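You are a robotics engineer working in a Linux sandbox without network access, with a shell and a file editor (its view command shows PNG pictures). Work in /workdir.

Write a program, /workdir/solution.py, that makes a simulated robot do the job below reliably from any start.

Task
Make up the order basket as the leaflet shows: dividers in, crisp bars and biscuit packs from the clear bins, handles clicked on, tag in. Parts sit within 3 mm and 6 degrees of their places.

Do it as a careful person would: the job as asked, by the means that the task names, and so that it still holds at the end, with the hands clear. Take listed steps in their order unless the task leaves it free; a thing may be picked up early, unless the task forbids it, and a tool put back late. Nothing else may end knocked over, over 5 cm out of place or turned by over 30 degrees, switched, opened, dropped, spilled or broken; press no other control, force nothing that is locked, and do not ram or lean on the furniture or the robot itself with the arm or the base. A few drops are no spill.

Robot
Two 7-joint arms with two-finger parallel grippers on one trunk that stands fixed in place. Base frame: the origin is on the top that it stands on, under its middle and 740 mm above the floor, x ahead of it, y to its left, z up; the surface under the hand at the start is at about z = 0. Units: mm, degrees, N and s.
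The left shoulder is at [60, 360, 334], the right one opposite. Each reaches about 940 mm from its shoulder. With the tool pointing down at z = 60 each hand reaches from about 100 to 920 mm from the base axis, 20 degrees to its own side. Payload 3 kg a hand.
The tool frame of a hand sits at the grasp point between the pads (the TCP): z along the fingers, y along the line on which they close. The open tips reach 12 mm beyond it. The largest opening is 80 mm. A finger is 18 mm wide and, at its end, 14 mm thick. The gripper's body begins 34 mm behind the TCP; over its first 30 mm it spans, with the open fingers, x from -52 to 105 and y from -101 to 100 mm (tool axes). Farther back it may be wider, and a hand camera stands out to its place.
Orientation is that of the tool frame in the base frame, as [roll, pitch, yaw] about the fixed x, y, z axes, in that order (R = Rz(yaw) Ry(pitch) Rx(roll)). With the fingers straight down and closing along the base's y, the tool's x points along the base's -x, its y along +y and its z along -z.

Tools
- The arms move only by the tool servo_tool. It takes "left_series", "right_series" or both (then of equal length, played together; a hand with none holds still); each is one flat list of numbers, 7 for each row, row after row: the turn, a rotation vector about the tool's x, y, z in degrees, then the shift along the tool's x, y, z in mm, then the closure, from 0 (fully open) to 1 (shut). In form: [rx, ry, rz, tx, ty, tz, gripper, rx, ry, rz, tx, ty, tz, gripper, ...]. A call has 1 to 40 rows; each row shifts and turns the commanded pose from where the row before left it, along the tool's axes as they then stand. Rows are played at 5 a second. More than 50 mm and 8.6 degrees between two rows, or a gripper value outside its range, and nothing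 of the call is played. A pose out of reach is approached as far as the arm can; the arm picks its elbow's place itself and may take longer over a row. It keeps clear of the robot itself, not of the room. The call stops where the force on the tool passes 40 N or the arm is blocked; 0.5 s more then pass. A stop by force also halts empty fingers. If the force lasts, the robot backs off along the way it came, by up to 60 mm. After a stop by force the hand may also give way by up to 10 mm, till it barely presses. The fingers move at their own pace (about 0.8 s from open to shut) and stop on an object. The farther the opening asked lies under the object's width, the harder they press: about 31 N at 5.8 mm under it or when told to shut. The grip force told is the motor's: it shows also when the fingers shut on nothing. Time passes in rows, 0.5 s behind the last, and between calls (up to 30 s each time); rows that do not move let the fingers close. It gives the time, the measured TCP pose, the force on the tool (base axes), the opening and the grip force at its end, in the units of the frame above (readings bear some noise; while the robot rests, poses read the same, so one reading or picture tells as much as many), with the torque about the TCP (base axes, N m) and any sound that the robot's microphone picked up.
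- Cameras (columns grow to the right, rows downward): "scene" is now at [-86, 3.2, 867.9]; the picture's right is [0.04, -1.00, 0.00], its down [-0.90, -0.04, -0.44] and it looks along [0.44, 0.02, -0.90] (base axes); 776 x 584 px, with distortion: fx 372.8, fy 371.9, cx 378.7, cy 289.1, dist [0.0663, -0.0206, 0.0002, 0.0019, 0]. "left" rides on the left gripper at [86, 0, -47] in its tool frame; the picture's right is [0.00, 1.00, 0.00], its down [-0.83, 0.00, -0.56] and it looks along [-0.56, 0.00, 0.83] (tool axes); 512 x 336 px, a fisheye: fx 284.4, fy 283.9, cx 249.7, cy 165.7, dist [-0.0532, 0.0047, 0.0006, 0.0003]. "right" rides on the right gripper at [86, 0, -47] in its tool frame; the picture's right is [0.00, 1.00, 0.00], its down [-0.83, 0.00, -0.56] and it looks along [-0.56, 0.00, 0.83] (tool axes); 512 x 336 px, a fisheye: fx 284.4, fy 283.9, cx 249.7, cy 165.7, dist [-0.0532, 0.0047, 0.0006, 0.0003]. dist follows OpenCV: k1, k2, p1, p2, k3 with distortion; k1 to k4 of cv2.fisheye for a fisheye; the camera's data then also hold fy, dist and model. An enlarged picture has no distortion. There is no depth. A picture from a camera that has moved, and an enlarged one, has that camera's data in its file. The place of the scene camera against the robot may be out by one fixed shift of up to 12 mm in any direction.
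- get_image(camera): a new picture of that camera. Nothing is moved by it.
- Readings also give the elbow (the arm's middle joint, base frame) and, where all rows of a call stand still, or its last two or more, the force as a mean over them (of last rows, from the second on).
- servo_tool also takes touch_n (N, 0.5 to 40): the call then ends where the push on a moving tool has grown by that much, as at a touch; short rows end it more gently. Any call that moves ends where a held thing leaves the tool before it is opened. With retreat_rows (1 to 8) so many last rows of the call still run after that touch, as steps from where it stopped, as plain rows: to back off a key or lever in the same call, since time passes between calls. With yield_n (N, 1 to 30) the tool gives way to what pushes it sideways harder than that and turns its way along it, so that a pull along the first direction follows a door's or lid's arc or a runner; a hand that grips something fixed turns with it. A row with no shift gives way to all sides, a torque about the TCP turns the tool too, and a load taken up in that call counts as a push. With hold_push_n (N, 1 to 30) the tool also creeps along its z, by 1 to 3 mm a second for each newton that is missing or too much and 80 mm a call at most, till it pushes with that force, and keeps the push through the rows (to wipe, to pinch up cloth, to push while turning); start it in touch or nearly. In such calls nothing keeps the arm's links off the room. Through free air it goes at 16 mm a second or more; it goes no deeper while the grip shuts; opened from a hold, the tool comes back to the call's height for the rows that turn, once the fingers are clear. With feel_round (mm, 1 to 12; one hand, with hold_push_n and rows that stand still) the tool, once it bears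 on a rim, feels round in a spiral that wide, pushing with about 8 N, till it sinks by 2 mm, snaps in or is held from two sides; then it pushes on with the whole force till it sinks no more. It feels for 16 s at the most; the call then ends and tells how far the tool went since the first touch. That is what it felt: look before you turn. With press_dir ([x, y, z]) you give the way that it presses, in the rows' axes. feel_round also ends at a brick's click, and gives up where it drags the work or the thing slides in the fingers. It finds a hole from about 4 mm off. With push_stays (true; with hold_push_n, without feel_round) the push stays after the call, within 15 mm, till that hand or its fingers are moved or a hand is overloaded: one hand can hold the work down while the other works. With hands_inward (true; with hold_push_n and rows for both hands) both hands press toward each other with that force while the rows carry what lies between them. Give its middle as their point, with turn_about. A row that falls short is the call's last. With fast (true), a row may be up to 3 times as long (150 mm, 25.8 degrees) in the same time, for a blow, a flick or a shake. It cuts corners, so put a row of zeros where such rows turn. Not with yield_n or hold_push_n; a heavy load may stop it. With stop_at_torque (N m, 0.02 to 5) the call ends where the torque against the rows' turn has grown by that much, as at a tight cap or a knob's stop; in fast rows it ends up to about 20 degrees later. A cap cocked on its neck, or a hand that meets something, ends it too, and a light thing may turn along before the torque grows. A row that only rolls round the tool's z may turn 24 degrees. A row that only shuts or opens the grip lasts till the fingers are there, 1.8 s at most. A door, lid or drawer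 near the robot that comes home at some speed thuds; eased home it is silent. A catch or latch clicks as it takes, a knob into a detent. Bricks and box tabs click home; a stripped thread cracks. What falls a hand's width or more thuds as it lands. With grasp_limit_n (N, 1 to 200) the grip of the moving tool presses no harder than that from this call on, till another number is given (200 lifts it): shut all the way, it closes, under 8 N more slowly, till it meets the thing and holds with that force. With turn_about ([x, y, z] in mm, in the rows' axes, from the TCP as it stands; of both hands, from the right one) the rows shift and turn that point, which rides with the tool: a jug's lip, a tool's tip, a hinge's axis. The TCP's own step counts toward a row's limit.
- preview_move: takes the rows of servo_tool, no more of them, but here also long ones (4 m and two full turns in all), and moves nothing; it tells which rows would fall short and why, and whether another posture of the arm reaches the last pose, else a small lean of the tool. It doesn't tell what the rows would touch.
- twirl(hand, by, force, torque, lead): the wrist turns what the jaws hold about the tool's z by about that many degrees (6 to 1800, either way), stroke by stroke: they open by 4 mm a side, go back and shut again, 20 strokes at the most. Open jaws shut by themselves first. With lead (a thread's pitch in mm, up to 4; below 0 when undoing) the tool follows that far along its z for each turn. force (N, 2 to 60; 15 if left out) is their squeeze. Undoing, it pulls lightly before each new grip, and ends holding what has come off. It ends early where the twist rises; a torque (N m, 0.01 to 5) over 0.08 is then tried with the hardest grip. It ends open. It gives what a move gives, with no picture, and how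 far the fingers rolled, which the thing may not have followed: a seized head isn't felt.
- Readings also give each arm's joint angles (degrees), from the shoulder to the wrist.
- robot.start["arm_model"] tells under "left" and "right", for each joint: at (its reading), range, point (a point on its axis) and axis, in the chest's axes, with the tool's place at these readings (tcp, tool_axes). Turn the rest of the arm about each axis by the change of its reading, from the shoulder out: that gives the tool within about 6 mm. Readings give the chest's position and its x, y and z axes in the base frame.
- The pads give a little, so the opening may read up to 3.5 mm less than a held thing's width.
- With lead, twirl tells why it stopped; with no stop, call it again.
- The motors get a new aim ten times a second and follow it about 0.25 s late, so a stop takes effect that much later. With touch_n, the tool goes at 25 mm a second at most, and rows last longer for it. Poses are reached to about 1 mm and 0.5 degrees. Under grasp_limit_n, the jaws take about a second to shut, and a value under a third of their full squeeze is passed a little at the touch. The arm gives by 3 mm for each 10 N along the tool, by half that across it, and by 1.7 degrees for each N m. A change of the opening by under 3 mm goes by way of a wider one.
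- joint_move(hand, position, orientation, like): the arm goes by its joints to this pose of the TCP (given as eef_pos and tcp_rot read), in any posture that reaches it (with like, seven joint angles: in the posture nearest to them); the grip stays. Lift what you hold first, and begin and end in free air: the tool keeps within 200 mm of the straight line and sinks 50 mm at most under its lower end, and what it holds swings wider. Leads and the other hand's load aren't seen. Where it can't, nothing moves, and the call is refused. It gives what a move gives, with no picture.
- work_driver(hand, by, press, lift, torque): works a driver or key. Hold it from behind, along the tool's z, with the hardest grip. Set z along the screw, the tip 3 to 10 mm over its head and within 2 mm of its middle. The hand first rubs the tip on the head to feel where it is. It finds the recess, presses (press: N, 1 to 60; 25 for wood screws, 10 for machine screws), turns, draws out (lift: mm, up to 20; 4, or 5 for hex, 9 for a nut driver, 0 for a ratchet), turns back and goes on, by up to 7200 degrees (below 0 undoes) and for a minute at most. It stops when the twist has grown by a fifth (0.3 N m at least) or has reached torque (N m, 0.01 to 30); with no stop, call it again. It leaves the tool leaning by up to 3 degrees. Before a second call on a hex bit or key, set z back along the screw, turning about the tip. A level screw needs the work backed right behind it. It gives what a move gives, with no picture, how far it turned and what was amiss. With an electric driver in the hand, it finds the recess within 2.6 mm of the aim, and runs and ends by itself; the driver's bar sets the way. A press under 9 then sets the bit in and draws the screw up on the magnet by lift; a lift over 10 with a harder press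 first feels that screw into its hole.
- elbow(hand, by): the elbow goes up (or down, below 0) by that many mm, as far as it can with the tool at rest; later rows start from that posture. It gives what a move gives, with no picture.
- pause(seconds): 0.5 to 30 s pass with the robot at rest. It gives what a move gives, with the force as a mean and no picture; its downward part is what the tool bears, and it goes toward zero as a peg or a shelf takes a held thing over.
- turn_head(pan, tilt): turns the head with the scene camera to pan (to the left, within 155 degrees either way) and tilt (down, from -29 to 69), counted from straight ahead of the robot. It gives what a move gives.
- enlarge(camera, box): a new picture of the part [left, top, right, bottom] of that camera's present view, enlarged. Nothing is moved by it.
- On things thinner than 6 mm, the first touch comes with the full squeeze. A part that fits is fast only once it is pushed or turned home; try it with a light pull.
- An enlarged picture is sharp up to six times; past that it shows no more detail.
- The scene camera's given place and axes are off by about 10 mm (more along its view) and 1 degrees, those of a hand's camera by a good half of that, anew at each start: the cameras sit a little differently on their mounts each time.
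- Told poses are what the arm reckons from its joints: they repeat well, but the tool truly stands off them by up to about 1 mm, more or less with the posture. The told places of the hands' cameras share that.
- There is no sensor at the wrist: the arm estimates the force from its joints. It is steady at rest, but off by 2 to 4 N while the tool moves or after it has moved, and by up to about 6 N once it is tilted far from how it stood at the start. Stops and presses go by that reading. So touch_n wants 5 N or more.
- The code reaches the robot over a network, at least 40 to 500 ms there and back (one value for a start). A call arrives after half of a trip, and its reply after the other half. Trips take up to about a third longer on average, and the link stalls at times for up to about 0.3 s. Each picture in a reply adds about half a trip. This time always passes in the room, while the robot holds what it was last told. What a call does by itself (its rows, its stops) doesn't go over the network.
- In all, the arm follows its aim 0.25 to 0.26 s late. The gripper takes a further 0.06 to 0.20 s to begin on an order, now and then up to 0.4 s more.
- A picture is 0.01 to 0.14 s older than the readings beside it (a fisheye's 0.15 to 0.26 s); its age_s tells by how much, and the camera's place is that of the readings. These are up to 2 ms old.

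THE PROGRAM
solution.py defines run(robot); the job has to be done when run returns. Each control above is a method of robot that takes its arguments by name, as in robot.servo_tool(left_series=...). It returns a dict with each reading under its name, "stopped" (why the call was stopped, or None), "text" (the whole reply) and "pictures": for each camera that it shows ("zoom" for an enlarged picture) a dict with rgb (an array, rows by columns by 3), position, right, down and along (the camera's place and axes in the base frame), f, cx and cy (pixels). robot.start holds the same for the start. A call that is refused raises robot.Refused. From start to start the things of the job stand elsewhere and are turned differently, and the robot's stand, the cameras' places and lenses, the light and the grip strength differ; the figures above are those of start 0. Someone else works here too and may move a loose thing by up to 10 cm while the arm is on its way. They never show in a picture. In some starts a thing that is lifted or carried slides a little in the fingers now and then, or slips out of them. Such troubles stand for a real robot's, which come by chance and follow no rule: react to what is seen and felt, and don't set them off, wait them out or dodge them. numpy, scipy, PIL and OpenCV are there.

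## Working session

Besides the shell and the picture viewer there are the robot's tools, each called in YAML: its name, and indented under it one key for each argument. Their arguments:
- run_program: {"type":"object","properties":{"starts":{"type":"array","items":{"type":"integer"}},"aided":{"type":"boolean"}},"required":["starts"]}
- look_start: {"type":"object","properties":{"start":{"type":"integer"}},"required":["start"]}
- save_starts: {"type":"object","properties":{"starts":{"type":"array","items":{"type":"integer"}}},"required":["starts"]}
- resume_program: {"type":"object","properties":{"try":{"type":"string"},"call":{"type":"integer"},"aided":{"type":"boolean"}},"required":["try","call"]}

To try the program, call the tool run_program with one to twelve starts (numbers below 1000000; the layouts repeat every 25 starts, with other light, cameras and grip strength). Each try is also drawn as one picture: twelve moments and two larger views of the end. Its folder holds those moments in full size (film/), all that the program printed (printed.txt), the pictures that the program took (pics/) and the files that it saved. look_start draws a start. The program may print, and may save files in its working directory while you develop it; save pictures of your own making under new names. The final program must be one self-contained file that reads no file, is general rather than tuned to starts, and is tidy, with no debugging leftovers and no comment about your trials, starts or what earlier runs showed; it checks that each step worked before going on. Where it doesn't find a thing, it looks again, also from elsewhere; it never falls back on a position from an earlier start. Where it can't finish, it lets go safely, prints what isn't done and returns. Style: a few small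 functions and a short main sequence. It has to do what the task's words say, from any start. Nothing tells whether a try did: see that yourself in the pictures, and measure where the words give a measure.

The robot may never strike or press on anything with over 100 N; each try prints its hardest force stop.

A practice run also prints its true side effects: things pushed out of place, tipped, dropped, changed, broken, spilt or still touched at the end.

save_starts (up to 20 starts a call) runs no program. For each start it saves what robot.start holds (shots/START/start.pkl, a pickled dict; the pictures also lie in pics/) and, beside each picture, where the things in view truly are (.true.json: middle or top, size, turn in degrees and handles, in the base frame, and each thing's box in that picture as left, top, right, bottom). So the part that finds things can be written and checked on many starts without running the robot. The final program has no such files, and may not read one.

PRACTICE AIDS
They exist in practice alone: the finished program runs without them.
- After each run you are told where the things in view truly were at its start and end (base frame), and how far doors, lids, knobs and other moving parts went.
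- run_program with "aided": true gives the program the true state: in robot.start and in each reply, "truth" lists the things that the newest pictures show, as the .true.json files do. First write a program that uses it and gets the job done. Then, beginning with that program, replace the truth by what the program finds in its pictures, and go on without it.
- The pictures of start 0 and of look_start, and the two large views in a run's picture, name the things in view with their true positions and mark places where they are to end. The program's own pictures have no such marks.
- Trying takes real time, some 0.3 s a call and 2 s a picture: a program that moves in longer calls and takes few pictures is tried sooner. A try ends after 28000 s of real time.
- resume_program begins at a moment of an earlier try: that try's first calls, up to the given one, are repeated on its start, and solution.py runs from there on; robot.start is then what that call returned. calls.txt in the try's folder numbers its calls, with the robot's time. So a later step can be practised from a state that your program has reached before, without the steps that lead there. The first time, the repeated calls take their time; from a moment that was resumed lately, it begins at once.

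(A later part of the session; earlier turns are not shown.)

View /workdir/v/sheet12.png

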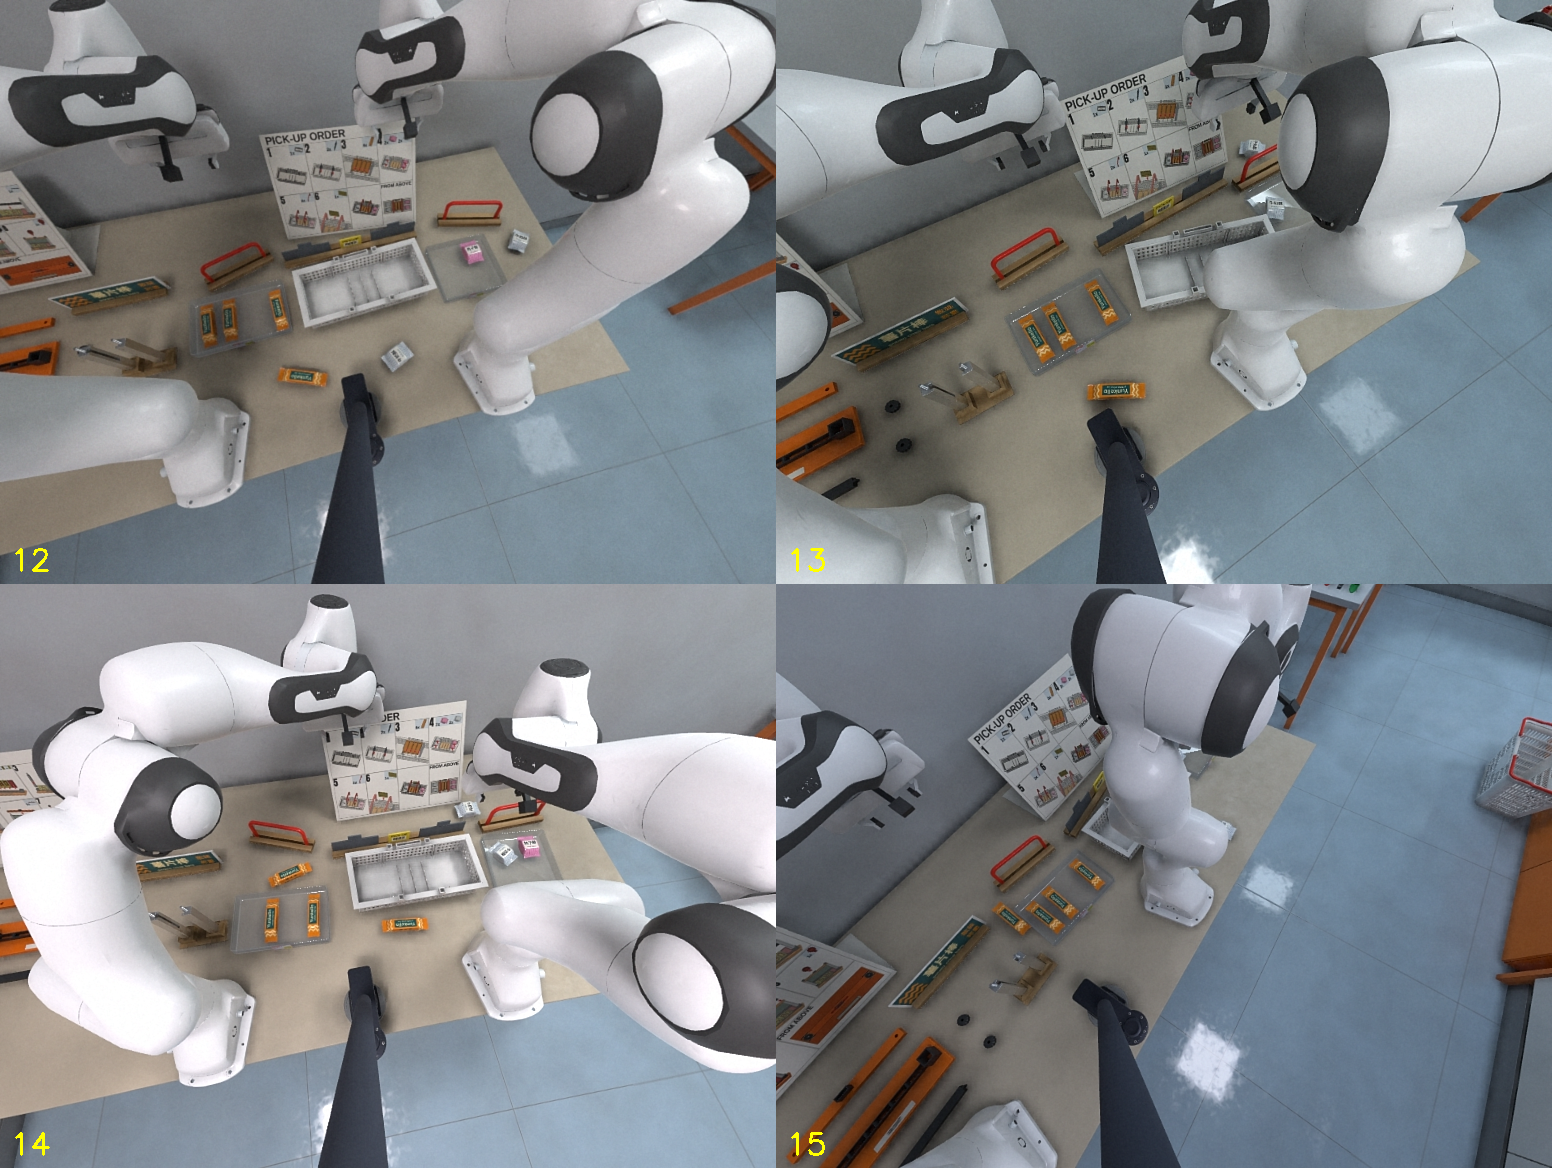

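```bash
cd /workdir; cat > solution.py <<'E'
import numpy as np
def run(robot):
    r=robot.joint_move(hand='right',position=[300,-600,350],orientation=[180,0,180])
    r=robot.joint_move(hand='left',position=[300,700,350],orientation=[180,0,180])
    r=robot.turn_head(pan=4,tilt=50)
    print(r['text'], r.keys())
    r=robot.get_image(camera='scene')
    r=robot.turn_head(pan=2.5,tilt=63.8)
    for b in ([280,90,480,230],[285,105,380,170],[370,105,470,170],[285,160,380,225],[370,160,470,225],[275,235,450,345],[275,240,365,335],[360,240,450,335],[180,210,290,270],[280,210,460,260],[450,220,560,280],[160,240,300,330],[470,270,580,370]):
        r=robot.enlarge(camera='scene',box=b)
        print({k:(v if k!='rgb' else v.shape) for k,v in r['pictures']['zoom'].items()}, r['text'])
E
```

```text
(no output)
```

run_program:
  starts: [0]
  aided: true

```text
start 0: the program ran to its end; ended at 9 s after 18 calls; force stops 0; side effects: none; picture: runs/005_start0/film.png
truly, at the start (base frame, mm): small order basket middle [317.0, 69.0, 39.0], turned -89.0 degrees; basket divider middle [468.0, 196.0, 46.0], turned -82.0 degrees; basket divider middle [505.0, -71.0, 46.0], turned -82.0 degrees; pick-up tag middle [487.0, 63.0, 34.0], turned -82.0 degrees; crisp bar middle [334.0, 496.0, 18.0], turned -87.0 degrees; crisp bar middle [335.0, 439.0, 18.0], turned -90.0 degrees; crisp bar middle [336.0, 382.0, 18.0], turned -88.0 degrees; crisp bar middle [132.0, 185.0, 14.0], turned 161.0 degrees; milk biscuit pack middle [93.0, 8.0, 15.0], turned 176.0 degrees; milk biscuit pack middle [309.0, -261.0, 19.0], turned -92.0 degrees; peach biscuit pack middle [218.0, -345.0, 19.0], turned -92.0 degrees; peach biscuit pack middle [619.0, -248.0,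 15.0], turned -60.0 degrees; clip-on handle middle [465.0, 430.0, 53.0], turned 4.0 degrees; clip-on handle middle [450.0, -267.0, 53.0], turned -4.0 degrees; low crisp bar bin middle [335.0, 410.0, 18.0], turned -89.0 degrees; leaflet middle [660.0, 51.0, 133.0], turned -89.0 degrees
truly, at the end (base frame, mm): small order basket middle [317.0, 69.0, 39.0], turned -89.0 degrees; basket divider middle [468.0, 196.0, 46.0], turned -82.0 degrees; basket divider middle [505.0, -71.0, 46.0], turned -82.0 degrees; pick-up tag middle [487.0, 63.0, 34.0], turned -82.0 degrees; crisp bar middle [334.0, 496.0, 18.0], turned -87.0 degrees; crisp bar middle [335.0, 439.0, 18.0], turned -90.0 degrees; crisp bar middle [336.0, 382.0, 18.0], turned -88.0 degrees; crisp bar middle [132.0, 185.0, 14.0], turned 161.0 degrees; milk biscuit pack middle [93.0, 8.0, 15.0], turned 176.0 degrees; milk biscuit pack middle [309.0, -261.0, 19.0], turned -92.0 degrees; peach biscuit pack middle [218.0, -345.0, 19.0], turned -92.0 degrees; peach biscuit pack middle [619.0, -248.0, 15.0], turned -60.0 degrees; clip-on handle middle [465.0, 430.0, 53.0], turned 4.0 degrees; clip-on handle middle [450.0, -267.0, 53.0], turned -4.0 degrees; grooved post middle [260.0, 685.0, 100.0], turned -90.0 degrees; grooved post middle [260.0, 615.0, 100.0], turned 90.0 degrees
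cy': 1042.5, 'age_s': 0.042, 'rgb': (584, 776, 3)} 7.81 times; it has an f, cx and cy of its own
{'position': array([-86.1,   3.3, 867.9]), 'right': array([ 0.0448, -0.999 ,  0.    ]), 'down': array([-0.8969, -0.0402, -0.4403]), 'along': array([ 0.4399,  0.0197, -0.8978]), 'f': 1658.9, 'cx': 459.7, 'cy': 287.6, 'age_s': 0.035, 'rgb': (584, 776, 3)} 4.45 times; it has an f, cx and cy of its own
{'position': array([-86.1,   3.3, 867.9]), 'right': array([ 0.0448, -0.999 ,  0.    ]), 'down': array([-0.8969, -0.0402, -0.4403]), 'along': array([ 0.4399,  0.0197, -0.8978]), 'f': 2286.9, 'cx': 746.7, 'cy': 301.7, 'age_s': 0.037, 'rgb': (584, 776, 3)} 6.13 times; it has an f, cx and cy of its own
{'position': array([-86.1,   3.3, 867.9]), 'right': array([ 0.0448, -0.999 ,  0.    ]), 'down': array([-0.8969, -0.0402, -0.4403]), 'along': array([ 0.4399,  0.0197, -0.8978]), 'f': 2286.9, 'cx': 227.2, 'cy': 301.7, 'age_s': 0.03, 'rgb': (584, 776, 3)} 6.13 times; it has an f, cx and cy of its own
{'position': array([-86.1,   3.3, 867.9]), 'right': array([ 0.0448, -0.999 ,  0.    ]), 'down': array([-0.8969, -0.0402, -0.4403]), 'along': array([ 0.4399,  0.0197, -0.8978]), 'f': 2686.2, 'cx': 1412.2, 'cy': 643.9, 'age_s': 0.033, 'rgb': (584, 776, 3)} 7.21 times; it has an f, cx and cy of its own
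{'position': array([-86.1,   3.3, 867.9]), 'right': array([ 0.0448, -0.999 ,  0.    ]), 'down': array([-0.8969, -0.0402, -0.4403]), 'along': array([ 0.4399,  0.0197, -0.8978]), 'f': 1613.4, 'cx': 425.7, 'cy': 525.6, 'age_s': 0.026, 'rgb': (584, 776, 3)} 4.33 times; it has an f, cx and cy of its own
{'position': array([-86.1,   3.3, 867.9]), 'right': array([ 0.0448, -0.999 ,  0.    ]), 'down': array([-0.8969, -0.0402, -0.4403]), 'along': array([ 0.4399,  0.0197, -0.8978]), 'f': 2694.1, 'cx': -512.4, 'cy': 573.2, 'age_s': 0.029, 'rgb': (584, 776, 3)} 7.23 times; it has an f, cx and cy of its own
{'position': array([-86.1,   3.3, 867.9]), 'right': array([ 0.0448, -0.999 ,  0.    ]), 'down': array([-0.8969, -0.0402, -0.4403]), 'along': array([ 0.4399,  0.0197, -0.8978]), 'f': 2117.4, 'cx': 1221.9, 'cy': 315.0, 'age_s': 0.042, 'rgb': (584, 776, 3)} 5.68 times; it has an f, cx and cy of its own
{'position': array([-86.1,   3.3, 867.9]), 'right': array([ 0.0448, -0.999 ,  0.    ]), 'down': array([-0.8969, -0.0402, -0.4403]), 'along': array([ 0.4399,  0.0197, -0.8978]), 'f': 2186.4, 'cx': -456.2, 'cy': 111.8, 'age_s': 0.024, 'rgb': (584, 776, 3)} 5.86 times; it has an f, cx and cy of its own
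```

View /workdir/runs/005_start0/film.png

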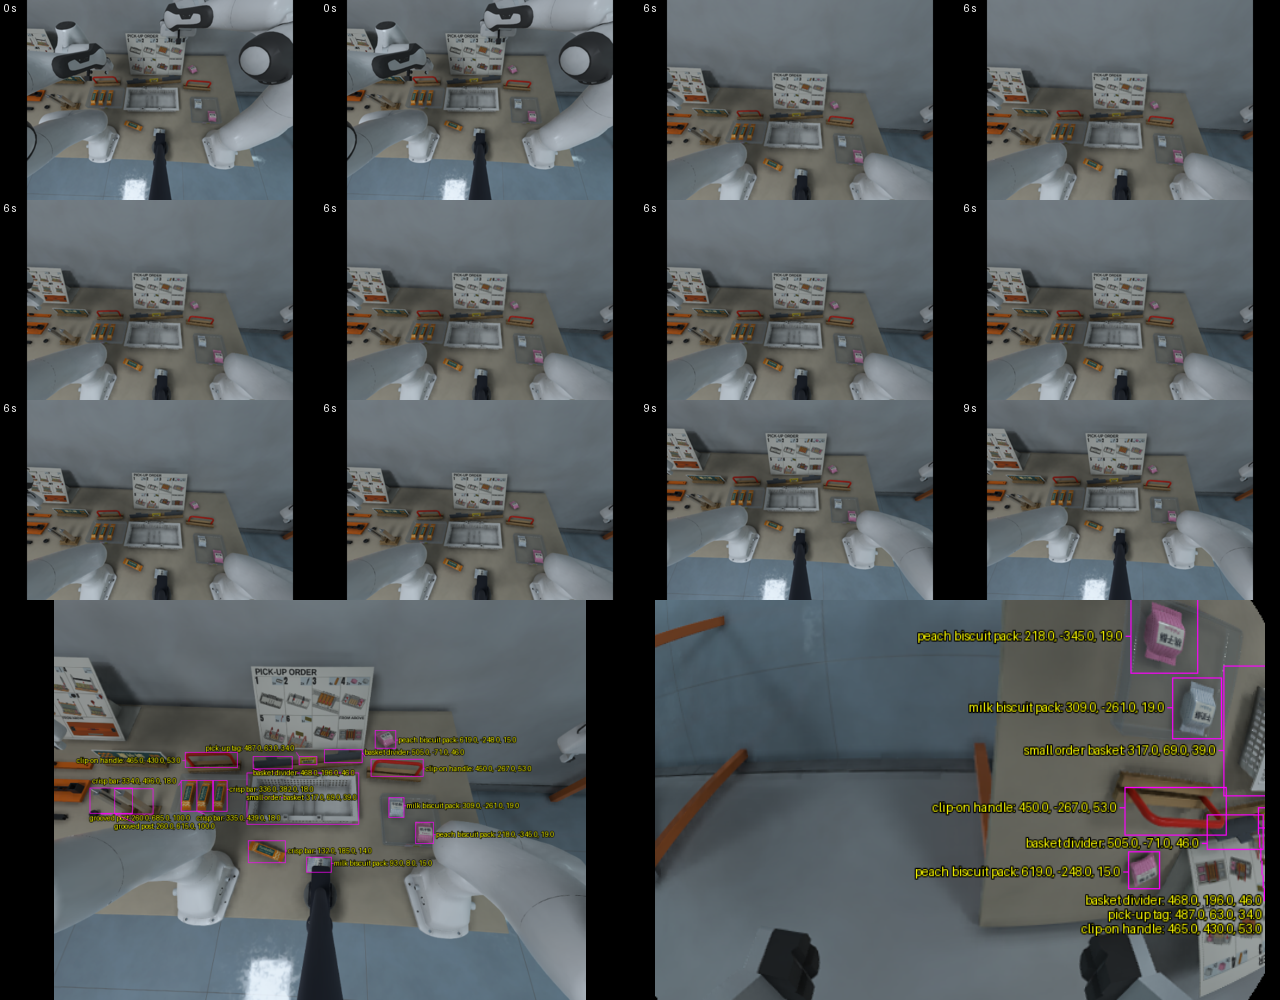

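View /workdir/runs/005_start0/pics/007_zoom.png

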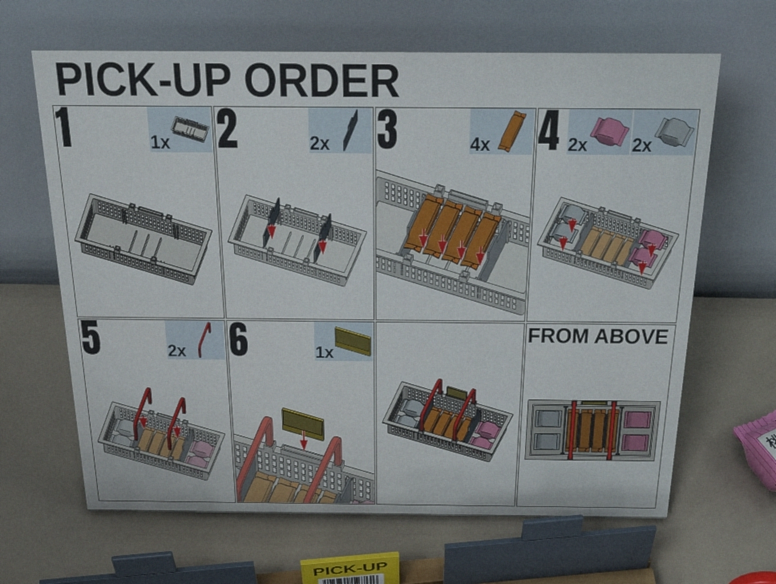

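```bash
cd /workdir; cat > /tmp/m.py <<'E'
import sys,cv2,numpy as np
out=sys.argv[1]; cols=int(sys.argv[2]); sc=float(sys.argv[3])
ims=[cv2.imread(f) for f in sys.argv[4:]]
h=max(i.shape[0] for i in ims); w=max(i.shape[1] for i in ims)
o=[]
for f,i in zip(sys.argv[4:],ims):
    c=np.zeros((h,w,3),np.uint8); c[:i.shape[0],:i.shape[1]]=i
    c=cv2.resize(c,None,fx=sc,fy=sc,interpolation=cv2.INTER_CUBIC if sc>1 else cv2.INTER_AREA)
    cv2.putText(c,f.split('/')[-1],(4,14),0,0.45,(0,255,255),1)
    o.append(c)
while len(o)%cols: o.append(o[0]*0)
cv2.imwrite(out,np.vstack([np.hstack(o[k:k+cols]) for k in range(0,len(o),cols)]))
E
cp /tmp/m.py m.py; cd runs/005_start0/pics; python3 /tmp/m.py /workdir/v/a.png 2 1 008_zoom.png 009_zoom.png 010_zoom.png 011_zoom.png;  python3 /tmp/m.py /workdir/v/b.png 2 1 012_zoom.png 013_zoom.png 014_zoom.png 016_zoom.png; python3 /tmp/m.py /workdir/v/c.png 2 1 015_zoom.png 017_zoom.png 018_zoom.png 019_zoom.png
```

```text
(no output)
```

View /workdir/v/a.png

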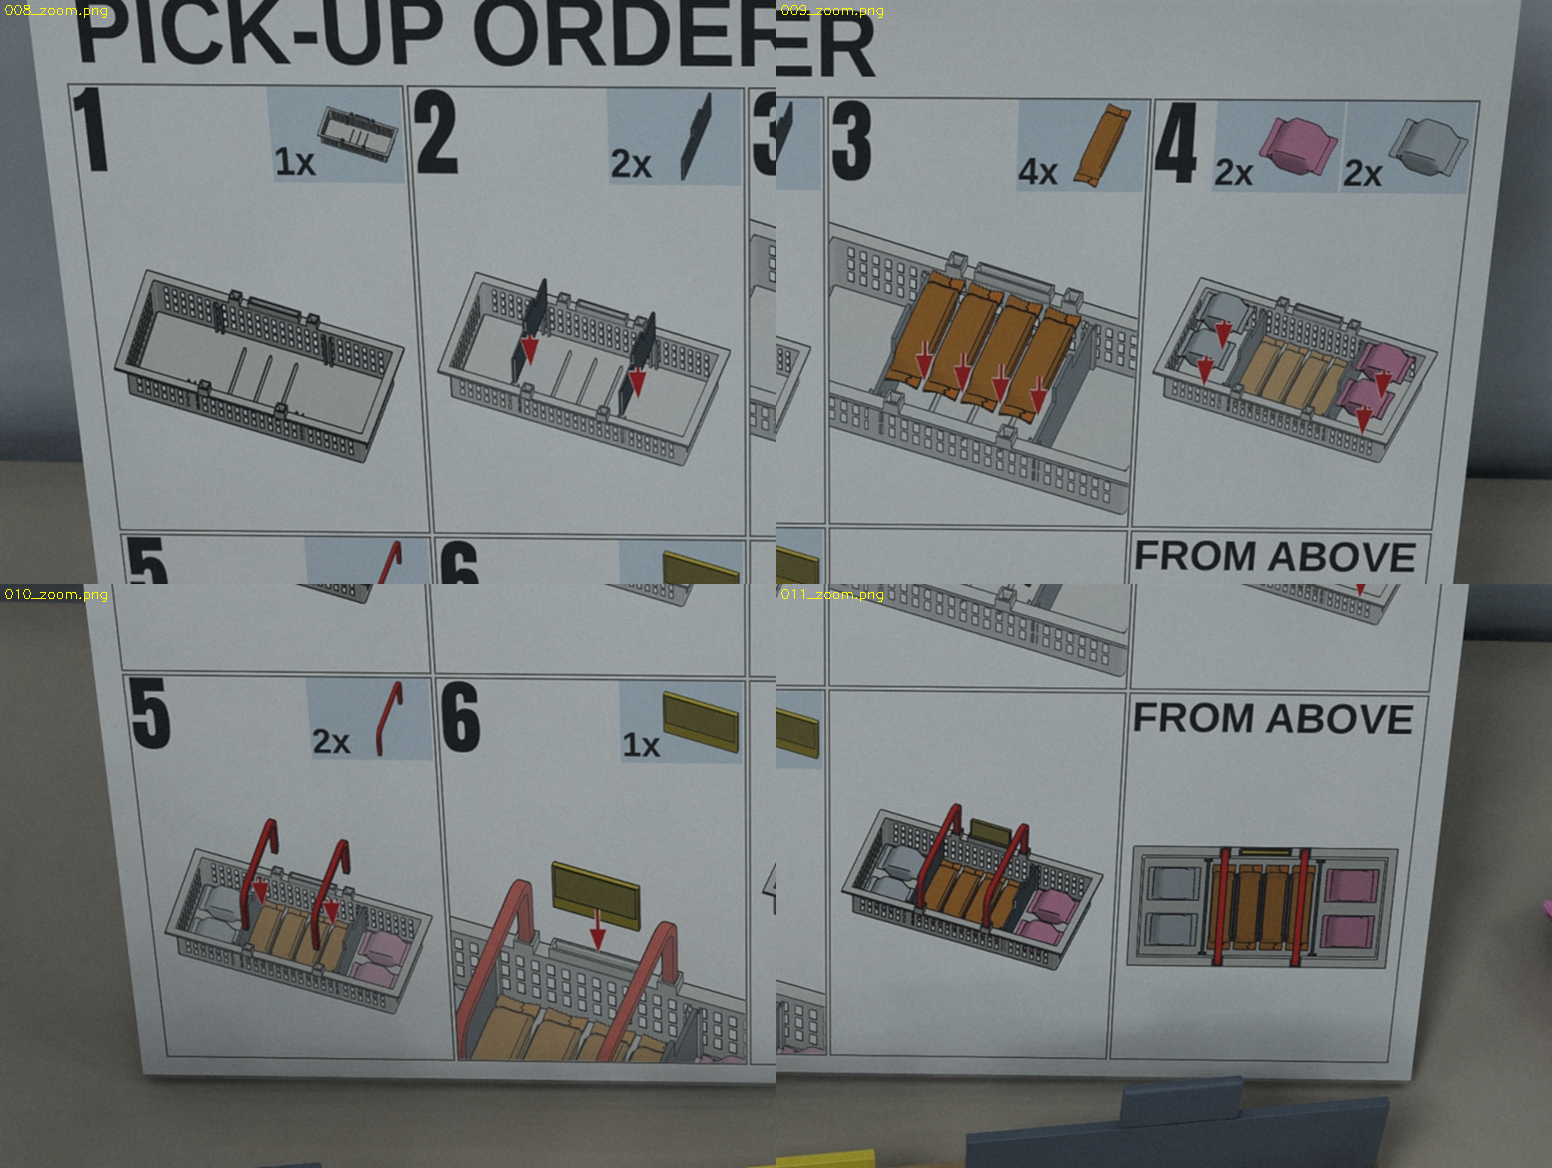

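View /workdir/v/b.png

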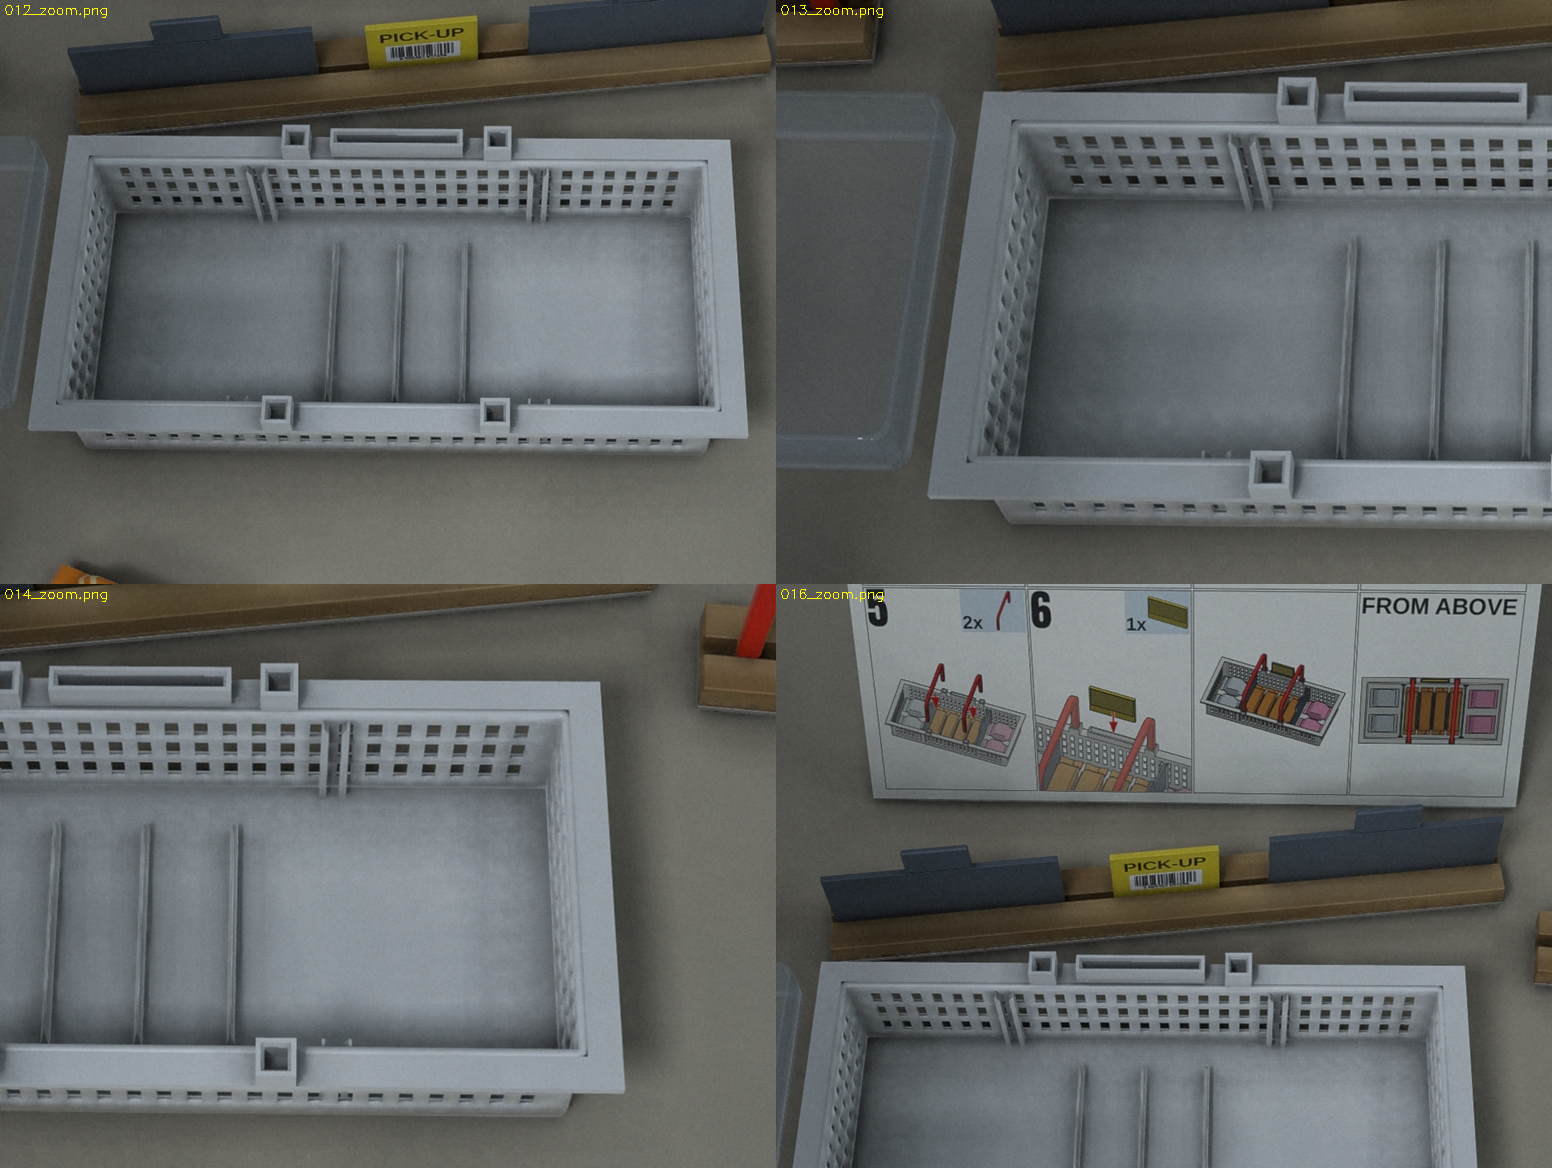

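View /workdir/v/c.png

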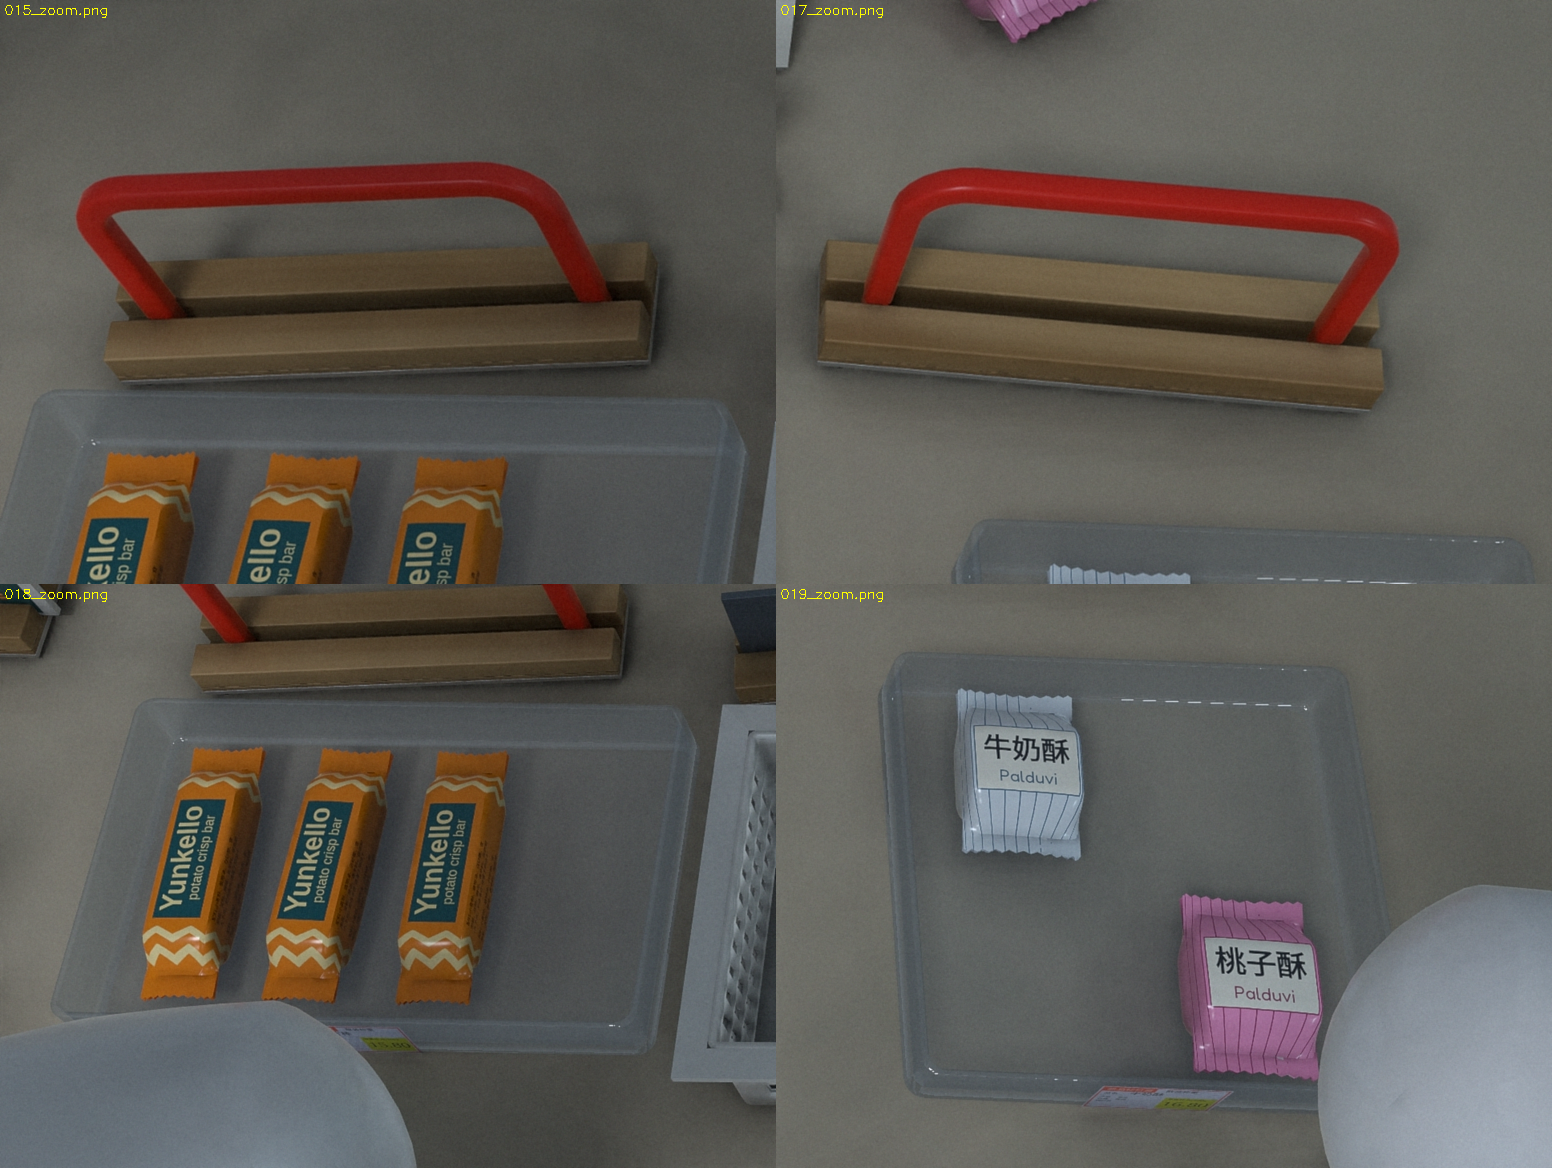

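```bash
cd /workdir; cat > dev.py <<'E'
import numpy as np, pickle, time
from scipy.spatial.transform import Rotation as Rot
def pose(p, R):
    T=np.eye(4); T[:3,:3]=R; T[:3,3]=p; return T
def down(yaw,pitch=0,roll=0):
    """tool x at heading yaw, then turned about own y (pitch) and own x (roll)"""
    return (Rot.from_euler('z',yaw,degrees=True)*Rot.from_euler('x',180,degrees=True)*Rot.from_euler('y',pitch,degrees=True)*Rot.from_euler('x',roll,degrees=True)).as_matrix()
class D:
    def __init__(s,robot):
        s.r=robot; s.last=robot.start; s.grip={'left':0.,'right':0.}; s.log=[]
    def T(s,h):
        return pose(s.last[h+'_eef_pos'],Rot.from_euler('xyz',s.last[h+'_tcp_rot'],degrees=True).as_matrix())
    def rows(s,A,B,g,step=40,astep=8):
        rv=Rot.from_matrix(A[:3,:3].T@B[:3,:3]).as_rotvec(degrees=True); d=B[:3,3]-A[:3,3]
        n=max(1,int(np.ceil(max(np.linalg.norm(d)/step,np.linalg.norm(rv)/astep))))
        out=[];R=A[:3,:3]
        for k in range(n):
            out.append([*(rv/n),*(R.T@d/n),g]); R=R@Rot.from_rotvec(rv/n,degrees=True).as_matrix()
        return out
    def go(s,h,p,R=None,g=None,step=40,astep=8,show=True,**kw):
        if g is not None: s.grip[h]=g
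        A=s.T(h); B=pose(p,A[:3,:3] if R is None else R)
        rows=s.rows(A,B,s.grip[h],step,astep)
        for k in range(0,len(rows),40):
            s.last=s.r.servo_tool(**{h+'_series':[float(v) for r in rows[k:k+40] for v in r]},**kw)
        E=s.T(h)
        if show: print('go',h,np.round(p,1),'err',np.round(E[:3,3]-B[:3,3],1),np.round(Rot.from_matrix(E[:3,:3]@B[:3,:3].T).as_rotvec(degrees=True),1),'q',s.last[h+'_joint angles'],'F',s.last[h+'_wrist_force'],'op',s.last[h+'_opening'],s.last['stopped'],s.last['clock'])
        return s.last
    def jm(s,h,p,R,**kw):
        try:
            s.last=s.r.joint_move(hand=h,position=[float(v) for v in p],orientation=Rot.from_matrix(R).as_euler('xyz',degrees=True).tolist(),**kw)
            print('jm',h,np.round(p,1),s.last[h+'_eef_pos'],s.last[h+'_tcp_rot'],s.last[h+'_joint angles'],s.last['stopped'],s.last['clock'])
            return True
        except s.r.Refused as e:
            print('jm refused',h,p,e); return False
    def pic(s,c,tag='',box=None):
        r=s.r.get_image(camera=c) if box is None else s.r.enlarge(camera=c,box=box)
        p=r['pictures'][c if box is None else 'zoom']
        s.log.append(dict(tag=tag,cam=c,pic=p,read={k:v for k,v in s.last.items() if k not in('pictures','text','truth')},truth=r.get('truth')))
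        return p
    def save(s):
        pickle.dump(s.log,open('log.pkl','wb'))
E
cat > e1.py <<'E'
def run(robot):
    d=D(robot); t0=time.time()
    r=d.go('left',[381,600,330],down(180))
    print(r['text'],list(r['pictures']), time.time()-t0)
    d.go('right',[450,0,310],down(180))
    for k in range(3):
        d.last=robot.servo_tool(right_series=[0,0,0,0,0,0,0]); print(d.last['right_eef_pos'],d.last['right_tcp_rot'],d.last['clock'], time.time()-t0)
    for k in range(6):
        d.last=robot.servo_tool(right_series=[0,0,0,0.3,0,0,0]); print(d.last['right_eef_pos'],d.last['right_tcp_rot'],d.last['clock'], time.time()-t0)
    print(robot.preview_move(right_series=[0,0,0,0,0,100,0, 0,0,0,-600,0,0,0]))
    d.go('right',[350,69,200],down(180)); d.pic('right','b0')
    d.go('right',[400,69,130],down(180)); d.pic('right','b1')
    d.go('right',[317,69,130],down(180)); d.pic('right','b2')
    d.go('right',[317,69,150],down(90)); d.pic('right','b3')
    d.go('right',[317,69,150],down(180),show=False)
    d.go('right',[317,69,150],down(270)); d.pic('right','b4')
    d.go('right',[400,69,200],down(180,-34)); d.pic('right','b5')
    d.go('right',[400,69,200],down(180,34)); d.pic('right','b6')
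    d.save()
E
cat dev.py e1.py > solution.py
```

```text
(no output)
```

run_program:
  starts: [0]

```text
start 0: the program ran to its end; ended at 31 s after 27 calls; force stops 0; side effects: none; picture: runs/006_start0/film.png
truly, at the start (base frame, mm): small order basket middle [317.0, 69.0, 39.0], turned -89.0 degrees; basket divider middle [468.0, 196.0, 46.0], turned -82.0 degrees; basket divider middle [505.0, -71.0, 46.0], turned -82.0 degrees; pick-up tag middle [487.0, 63.0, 34.0], turned -82.0 degrees; crisp bar middle [334.0, 496.0, 18.0], turned -87.0 degrees; crisp bar middle [335.0, 439.0, 18.0], turned -90.0 degrees; crisp bar middle [336.0, 382.0, 18.0], turned -88.0 degrees; crisp bar middle [132.0, 185.0, 14.0], turned 161.0 degrees; milk biscuit pack middle [93.0, 8.0, 15.0], turned 176.0 degrees; milk biscuit pack middle [309.0, -261.0, 19.0], turned -92.0 degrees; peach biscuit pack middle [218.0, -345.0, 19.0], turned -92.0 degrees; peach biscuit pack middle [619.0, -248.0, 15.0], turned -60.0 degrees; clip-on handle middle [465.0, 430.0, 53.0], turned 4.0 degrees; clip-on handle middle [450.0, -267.0, 53.0], turned -4.0 degrees; low crisp bar bin middle [335.0, 410.0, 18.0], turned -89.0 degrees; leaflet middle [660.0, 51.0, 133.0], turned -89.0 degrees
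truly, at the end (base frame, mm): small order basket middle [317.0, 69.0, 39.0], turned -89.0 degrees; basket divider middle [468.0, 196.0, 46.0], turned -82.0 degrees; basket divider middle [505.0, -71.0, 46.0], turned -82.0 degrees; pick-up tag middle [487.0, 63.0, 34.0], turned -82.0 degrees; crisp bar middle [334.0, 496.0, 18.0], turned -87.0 degrees; crisp bar middle [335.0, 439.0, 18.0], turned -90.0 degrees; crisp bar middle [336.0, 382.0, 18.0], turned -88.0 degrees; crisp bar middle [132.0, 185.0, 14.0], turned 161.0 degrees; milk biscuit pack middle [93.0, 8.0, 15.0], turned 176.0 degrees; milk biscuit pack middle [309.0, -261.0, 19.0], turned -92.0 degrees; peach biscuit pack middle [218.0, -345.0, 19.0], turned -92.0 degrees; peach biscuit pack middle [619.0, -248.0, 15.0], turned -60.0 degrees; clip-on handle middle [465.0, 430.0, 53.0], turned 4.0 degrees; clip-on handle middle [450.0, -267.0, 53.0], turned -4.0 degrees; divider holder middle [487.0, 63.0, 10.0], turned -82.0 degrees; grooved post middle [260.0, 615.0, 100.0], turned 90.0 degrees
, -0.2, 0.1]
right_ft_torque: [-0.13, 0.18, -0.11]
right_opening: 80.0
right_finger_force: 0.0
right_joint angles: [22.9, 12.2, 4.6, 106.2, -1.1, 61.6, 27.8]
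right_elbow: [193.2, -297.1, 626.0]
left joints allow a turn about the tool's z of: [220.0, -160.0]
chest position: [0.1, 0.0, 334.0]
chest axes: [[1.0, 0.0, 0.0], [0.0, 1.0, 0.0], [0.0, 0.0, 1.0]]
head pan, tilt: [2.5, 63.8] [] 0.7084622383117676
go right [450   0 310] err [-0.6 -0.3 -0.2] [ 0.  -0.1  0. ] q [30.6, -1.7, 12.1, 124.0, 0.3, 57.6, 42.4] F [1.5, -1.1, -2.1] op 80.0 None 3.5
[449.9, -0.5, 309.9] [180.0, 0.0, -180.0] 4.4 1.698622703552246
[449.9, -0.5, 309.9] [180.0, 0.0, -180.0] 5.2 2.0139379501342773
[449.9, -0.5, 309.9] [180.0, 0.0, -180.0] 6.0 2.743281841278076
[449.9, -0.5, 309.9] [180.0, 0.0, -180.0] 6.9 3.1060256958007812
[448.9, -0.5, 309.9] [180.0, 0.0, -180.0] 7.7 3.4893739223480225
[448.7, -0.5, 309.9] [180.0, 0.0, -180.0] 8.5 3.9355697631835938
[448.7, -0.5, 309.8] [180.0, 0.0, -180.0] 9.3 4.260075569152832
[448.8, -0.5, 309.9] [180.0, 0.0, -180.0] 10.1 4.562522649765015
[447.7, -0.3, 310.0] [180.0, 0.0, -180.0] 10.9 4.857056379318237
{'stopped': None, 'text': 'right hand would fall short: row 2 (row 2: the arm is stretched; short by 271.0 mm and 0.0 degrees; no clear posture reaches the last pose from here)', 'right hand would fall short': 'row 2 (row 2: the arm is stretched; short by 271.0 mm and 0.0 degrees; no clear posture reaches the last pose from here)', 'pictures': {}}
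go right [350  69 200] err [0.2 0.4 0.4] [ 0.  -0.1  0. ] q [37.3, 6.1, 18.7, 132.7, -3.1, 41.6, 58.2] F [1.5, 0.2, 0.1] op 80.0 None 12.6
go right [400  69 130] err [-0.2  0.5 -0.4] [-0.   0.1  0.1] q [36.1, 18.8, 15.2, 127.7, -8.5, 34.4, 57.5] F [-0.2, -0.2, -1.4] op 80.0 None 14.0
go right [317  69 130] err [ 0.3 -0.5  0.3] [ 0.1 -0.2  0. ] q [40.3, 12.5, 18.0, 137.6, -7.8, 30.5, 64.6] F [0.0, -0.5, -3.6] op 80.0 None 15.4
go right [317  69 150] err [ 0.3  0.  -1.1] [ 0.   0.4 -0.2] q [131.1, 30.3, -70.7, 134.4, 43.8, 44.0, 118.6] F [1.1, 0.6, -2.0] op 80.0 None 18.7
go right [317  69 150] err [ 0.7 -0.3  0.5] [ 0.1 -0.3  0.2] q [103.3, 12.7, -43.1, 137.2, 15.1, 34.1, -41.8] F [-0.7, -0.8, -1.6] op 80.0 None 24.9
go right [400  69 200] err [-0.5  0.7  0.3] [ 0.   0.2 -0.4] q [136.8, 38.6, -76.8, 139.1, 21.0, 17.4, 49.3] F [-0.9, 0.0, -3.3] op 80.0 None 28.1
go right [400  69 200] err [ 0.1 -0.8 -0.1] [ 0.2 -0.1  0.5] q [85.1, 32.1, -47.8, 104.6, 42.1, 87.5, 20.2] F [1.0, -1.5, -1.8] op 80.0 None 30.6
```

```bash
cd /workdir; d=$(ls -d runs/* | tail -1); cat $d/printed.txt; ls $d $d/pics
```

```text
go left [381 600 330] err [-0.5  0.8  0.2] [-0.2  0.   0. ] q [-18.1, -26.7, -17.6, 144.8, -8.8, 61.2, -29.7] F [-0.9, -0.5, -0.3] op 80.0 None 1.8
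clock: 1.8
left_eef_pos: [380.5, 600.8, 330.2]
left_tcp_rot: [-179.8, 0.0, 180.0]
left_wrist_force: [-0.9, -0.5, -0.3]
left_ft_torque: [0.02, -0.13, 0.09]
left_opening: 80.0
left_finger_force: 0.1
left_joint angles: [-18.1, -26.7, -17.6, 144.8, -8.8, 61.2, -29.7]
left_elbow: [-16.1, 360.9, 651.9]
right_eef_pos: [605.0, -80.6, 308.7]
right_tcp_rot: [180.0, 0.0, -180.0]
right_wrist_force: [0.6, -0.2, 0.1]
right_ft_torque: [-0.13, 0.18, -0.11]
right_opening: 80.0
right_finger_force: 0.0
right_joint angles: [22.9, 12.2, 4.6, 106.2, -1.1, 61.6, 27.8]
right_elbow: [193.2, -297.1, 626.0]
left joints allow a turn about the tool's z of: [220.0, -160.0]
chest position: [0.1, 0.0, 334.0]
chest axes: [[1.0, 0.0, 0.0], [0.0, 1.0, 0.0], [0.0, 0.0, 1.0]]
head pan, tilt: [2.5, 63.8] [] 0.7084622383117676
go right [450   0 310] err [-0.6 -0.3 -0.2] [ 0.  -0.1  0. ] q [30.6, -1.7, 12.1, 124.0, 0.3, 57.6, 42.4] F [1.5, -1.1, -2.1] op 80.0 None 3.5
[449.9, -0.5, 309.9] [180.0, 0.0, -180.0] 4.4 1.698622703552246
[449.9, -0.5, 309.9] [180.0, 0.0, -180.0] 5.2 2.0139379501342773
[449.9, -0.5, 309.9] [180.0, 0.0, -180.0] 6.0 2.743281841278076
[449.9, -0.5, 309.9] [180.0, 0.0, -180.0] 6.9 3.1060256958007812
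[448.9, -0.5, 309.9] [180.0, 0.0, -180.0] 7.7 3.4893739223480225
[448.7, -0.5, 309.9] [180.0, 0.0, -180.0] 8.5 3.9355697631835938
[448.7, -0.5, 309.8] [180.0, 0.0, -180.0] 9.3 4.260075569152832
[448.8, -0.5, 309.9] [180.0, 0.0, -180.0] 10.1 4.562522649765015
[447.7, -0.3, 310.0] [180.0, 0.0, -180.0] 10.9 4.857056379318237
{'stopped': None, 'text': 'right hand would fall short: row 2 (row 2: the arm is stretched; short by 271.0 mm and 0.0 degrees; no clear posture reaches the last pose from here)', 'right hand would fall short': 'row 2 (row 2: the arm is stretched; short by 271.0 mm and 0.0 degrees; no clear posture reaches the last pose from here)', 'pictures': {}}
go right [350  69 200] err [0.2 0.4 0.4] [ 0.  -0.1  0. ] q [37.3, 6.1, 18.7, 132.7, -3.1, 41.6, 58.2] F [1.5, 0.2, 0.1] op 80.0 None 12.6
go right [400  69 130] err [-0.2  0.5 -0.4] [-0.   0.1  0.1] q [36.1, 18.8, 15.2, 127.7, -8.5, 34.4, 57.5] F [-0.2, -0.2, -1.4] op 80.0 None 14.0
go right [317  69 130] err [ 0.3 -0.5  0.3] [ 0.1 -0.2  0. ] q [40.3, 12.5, 18.0, 137.6, -7.8, 30.5, 64.6] F [0.0, -0.5, -3.6] op 80.0 None 15.4
go right [317  69 150] err [ 0.3  0.  -1.1] [ 0.   0.4 -0.2] q [131.1, 30.3, -70.7, 134.4, 43.8, 44.0, 118.6] F [1.1, 0.6, -2.0] op 80.0 None 18.7
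go right [317  69 150] err [ 0.7 -0.3  0.5] [ 0.1 -0.3  0.2] q [103.3, 12.7, -43.1, 137.2, 15.1, 34.1, -41.8] F [-0.7, -0.8, -1.6] op 80.0 None 24.9
go right [400  69 200] err [-0.5  0.7  0.3] [ 0.   0.2 -0.4] q [136.8, 38.6, -76.8, 139.1, 21.0, 17.4, 49.3] F [-0.9, 0.0, -3.3] op 80.0 None 28.1
go right [400  69 200] err [ 0.1 -0.8 -0.1] [ 0.2 -0.1  0.5] q [85.1, 32.1, -47.8, 104.6, 42.1, 87.5, 20.2] F [1.0, -1.5, -1.8] op 80.0 None 30.6
runs/006_start0:
calls.txt
film
film.png
log.pkl
pics
printed.txt
solution.py

runs/006_start0/pics:
000_left.json
000_left.png
000_right.json
000_right.png
000_scene.json
000_scene.png
016_right.json
016_right.png
018_right.json
018_right.png
020_right.json
020_right.png
023_right.json
023_right.png
027_right.json
027_right.png
029_right.json
029_right.png
032_right.json
032_right.png
```

```bash
cd /workdir/runs/006_start0/pics; python3 /tmp/m.py /workdir/v/a.png 3 1 016_right.png 018_right.png 020_right.png 023_right.png 027_right.png 029_right.png 032_right.png
```

```text
(no output)
```

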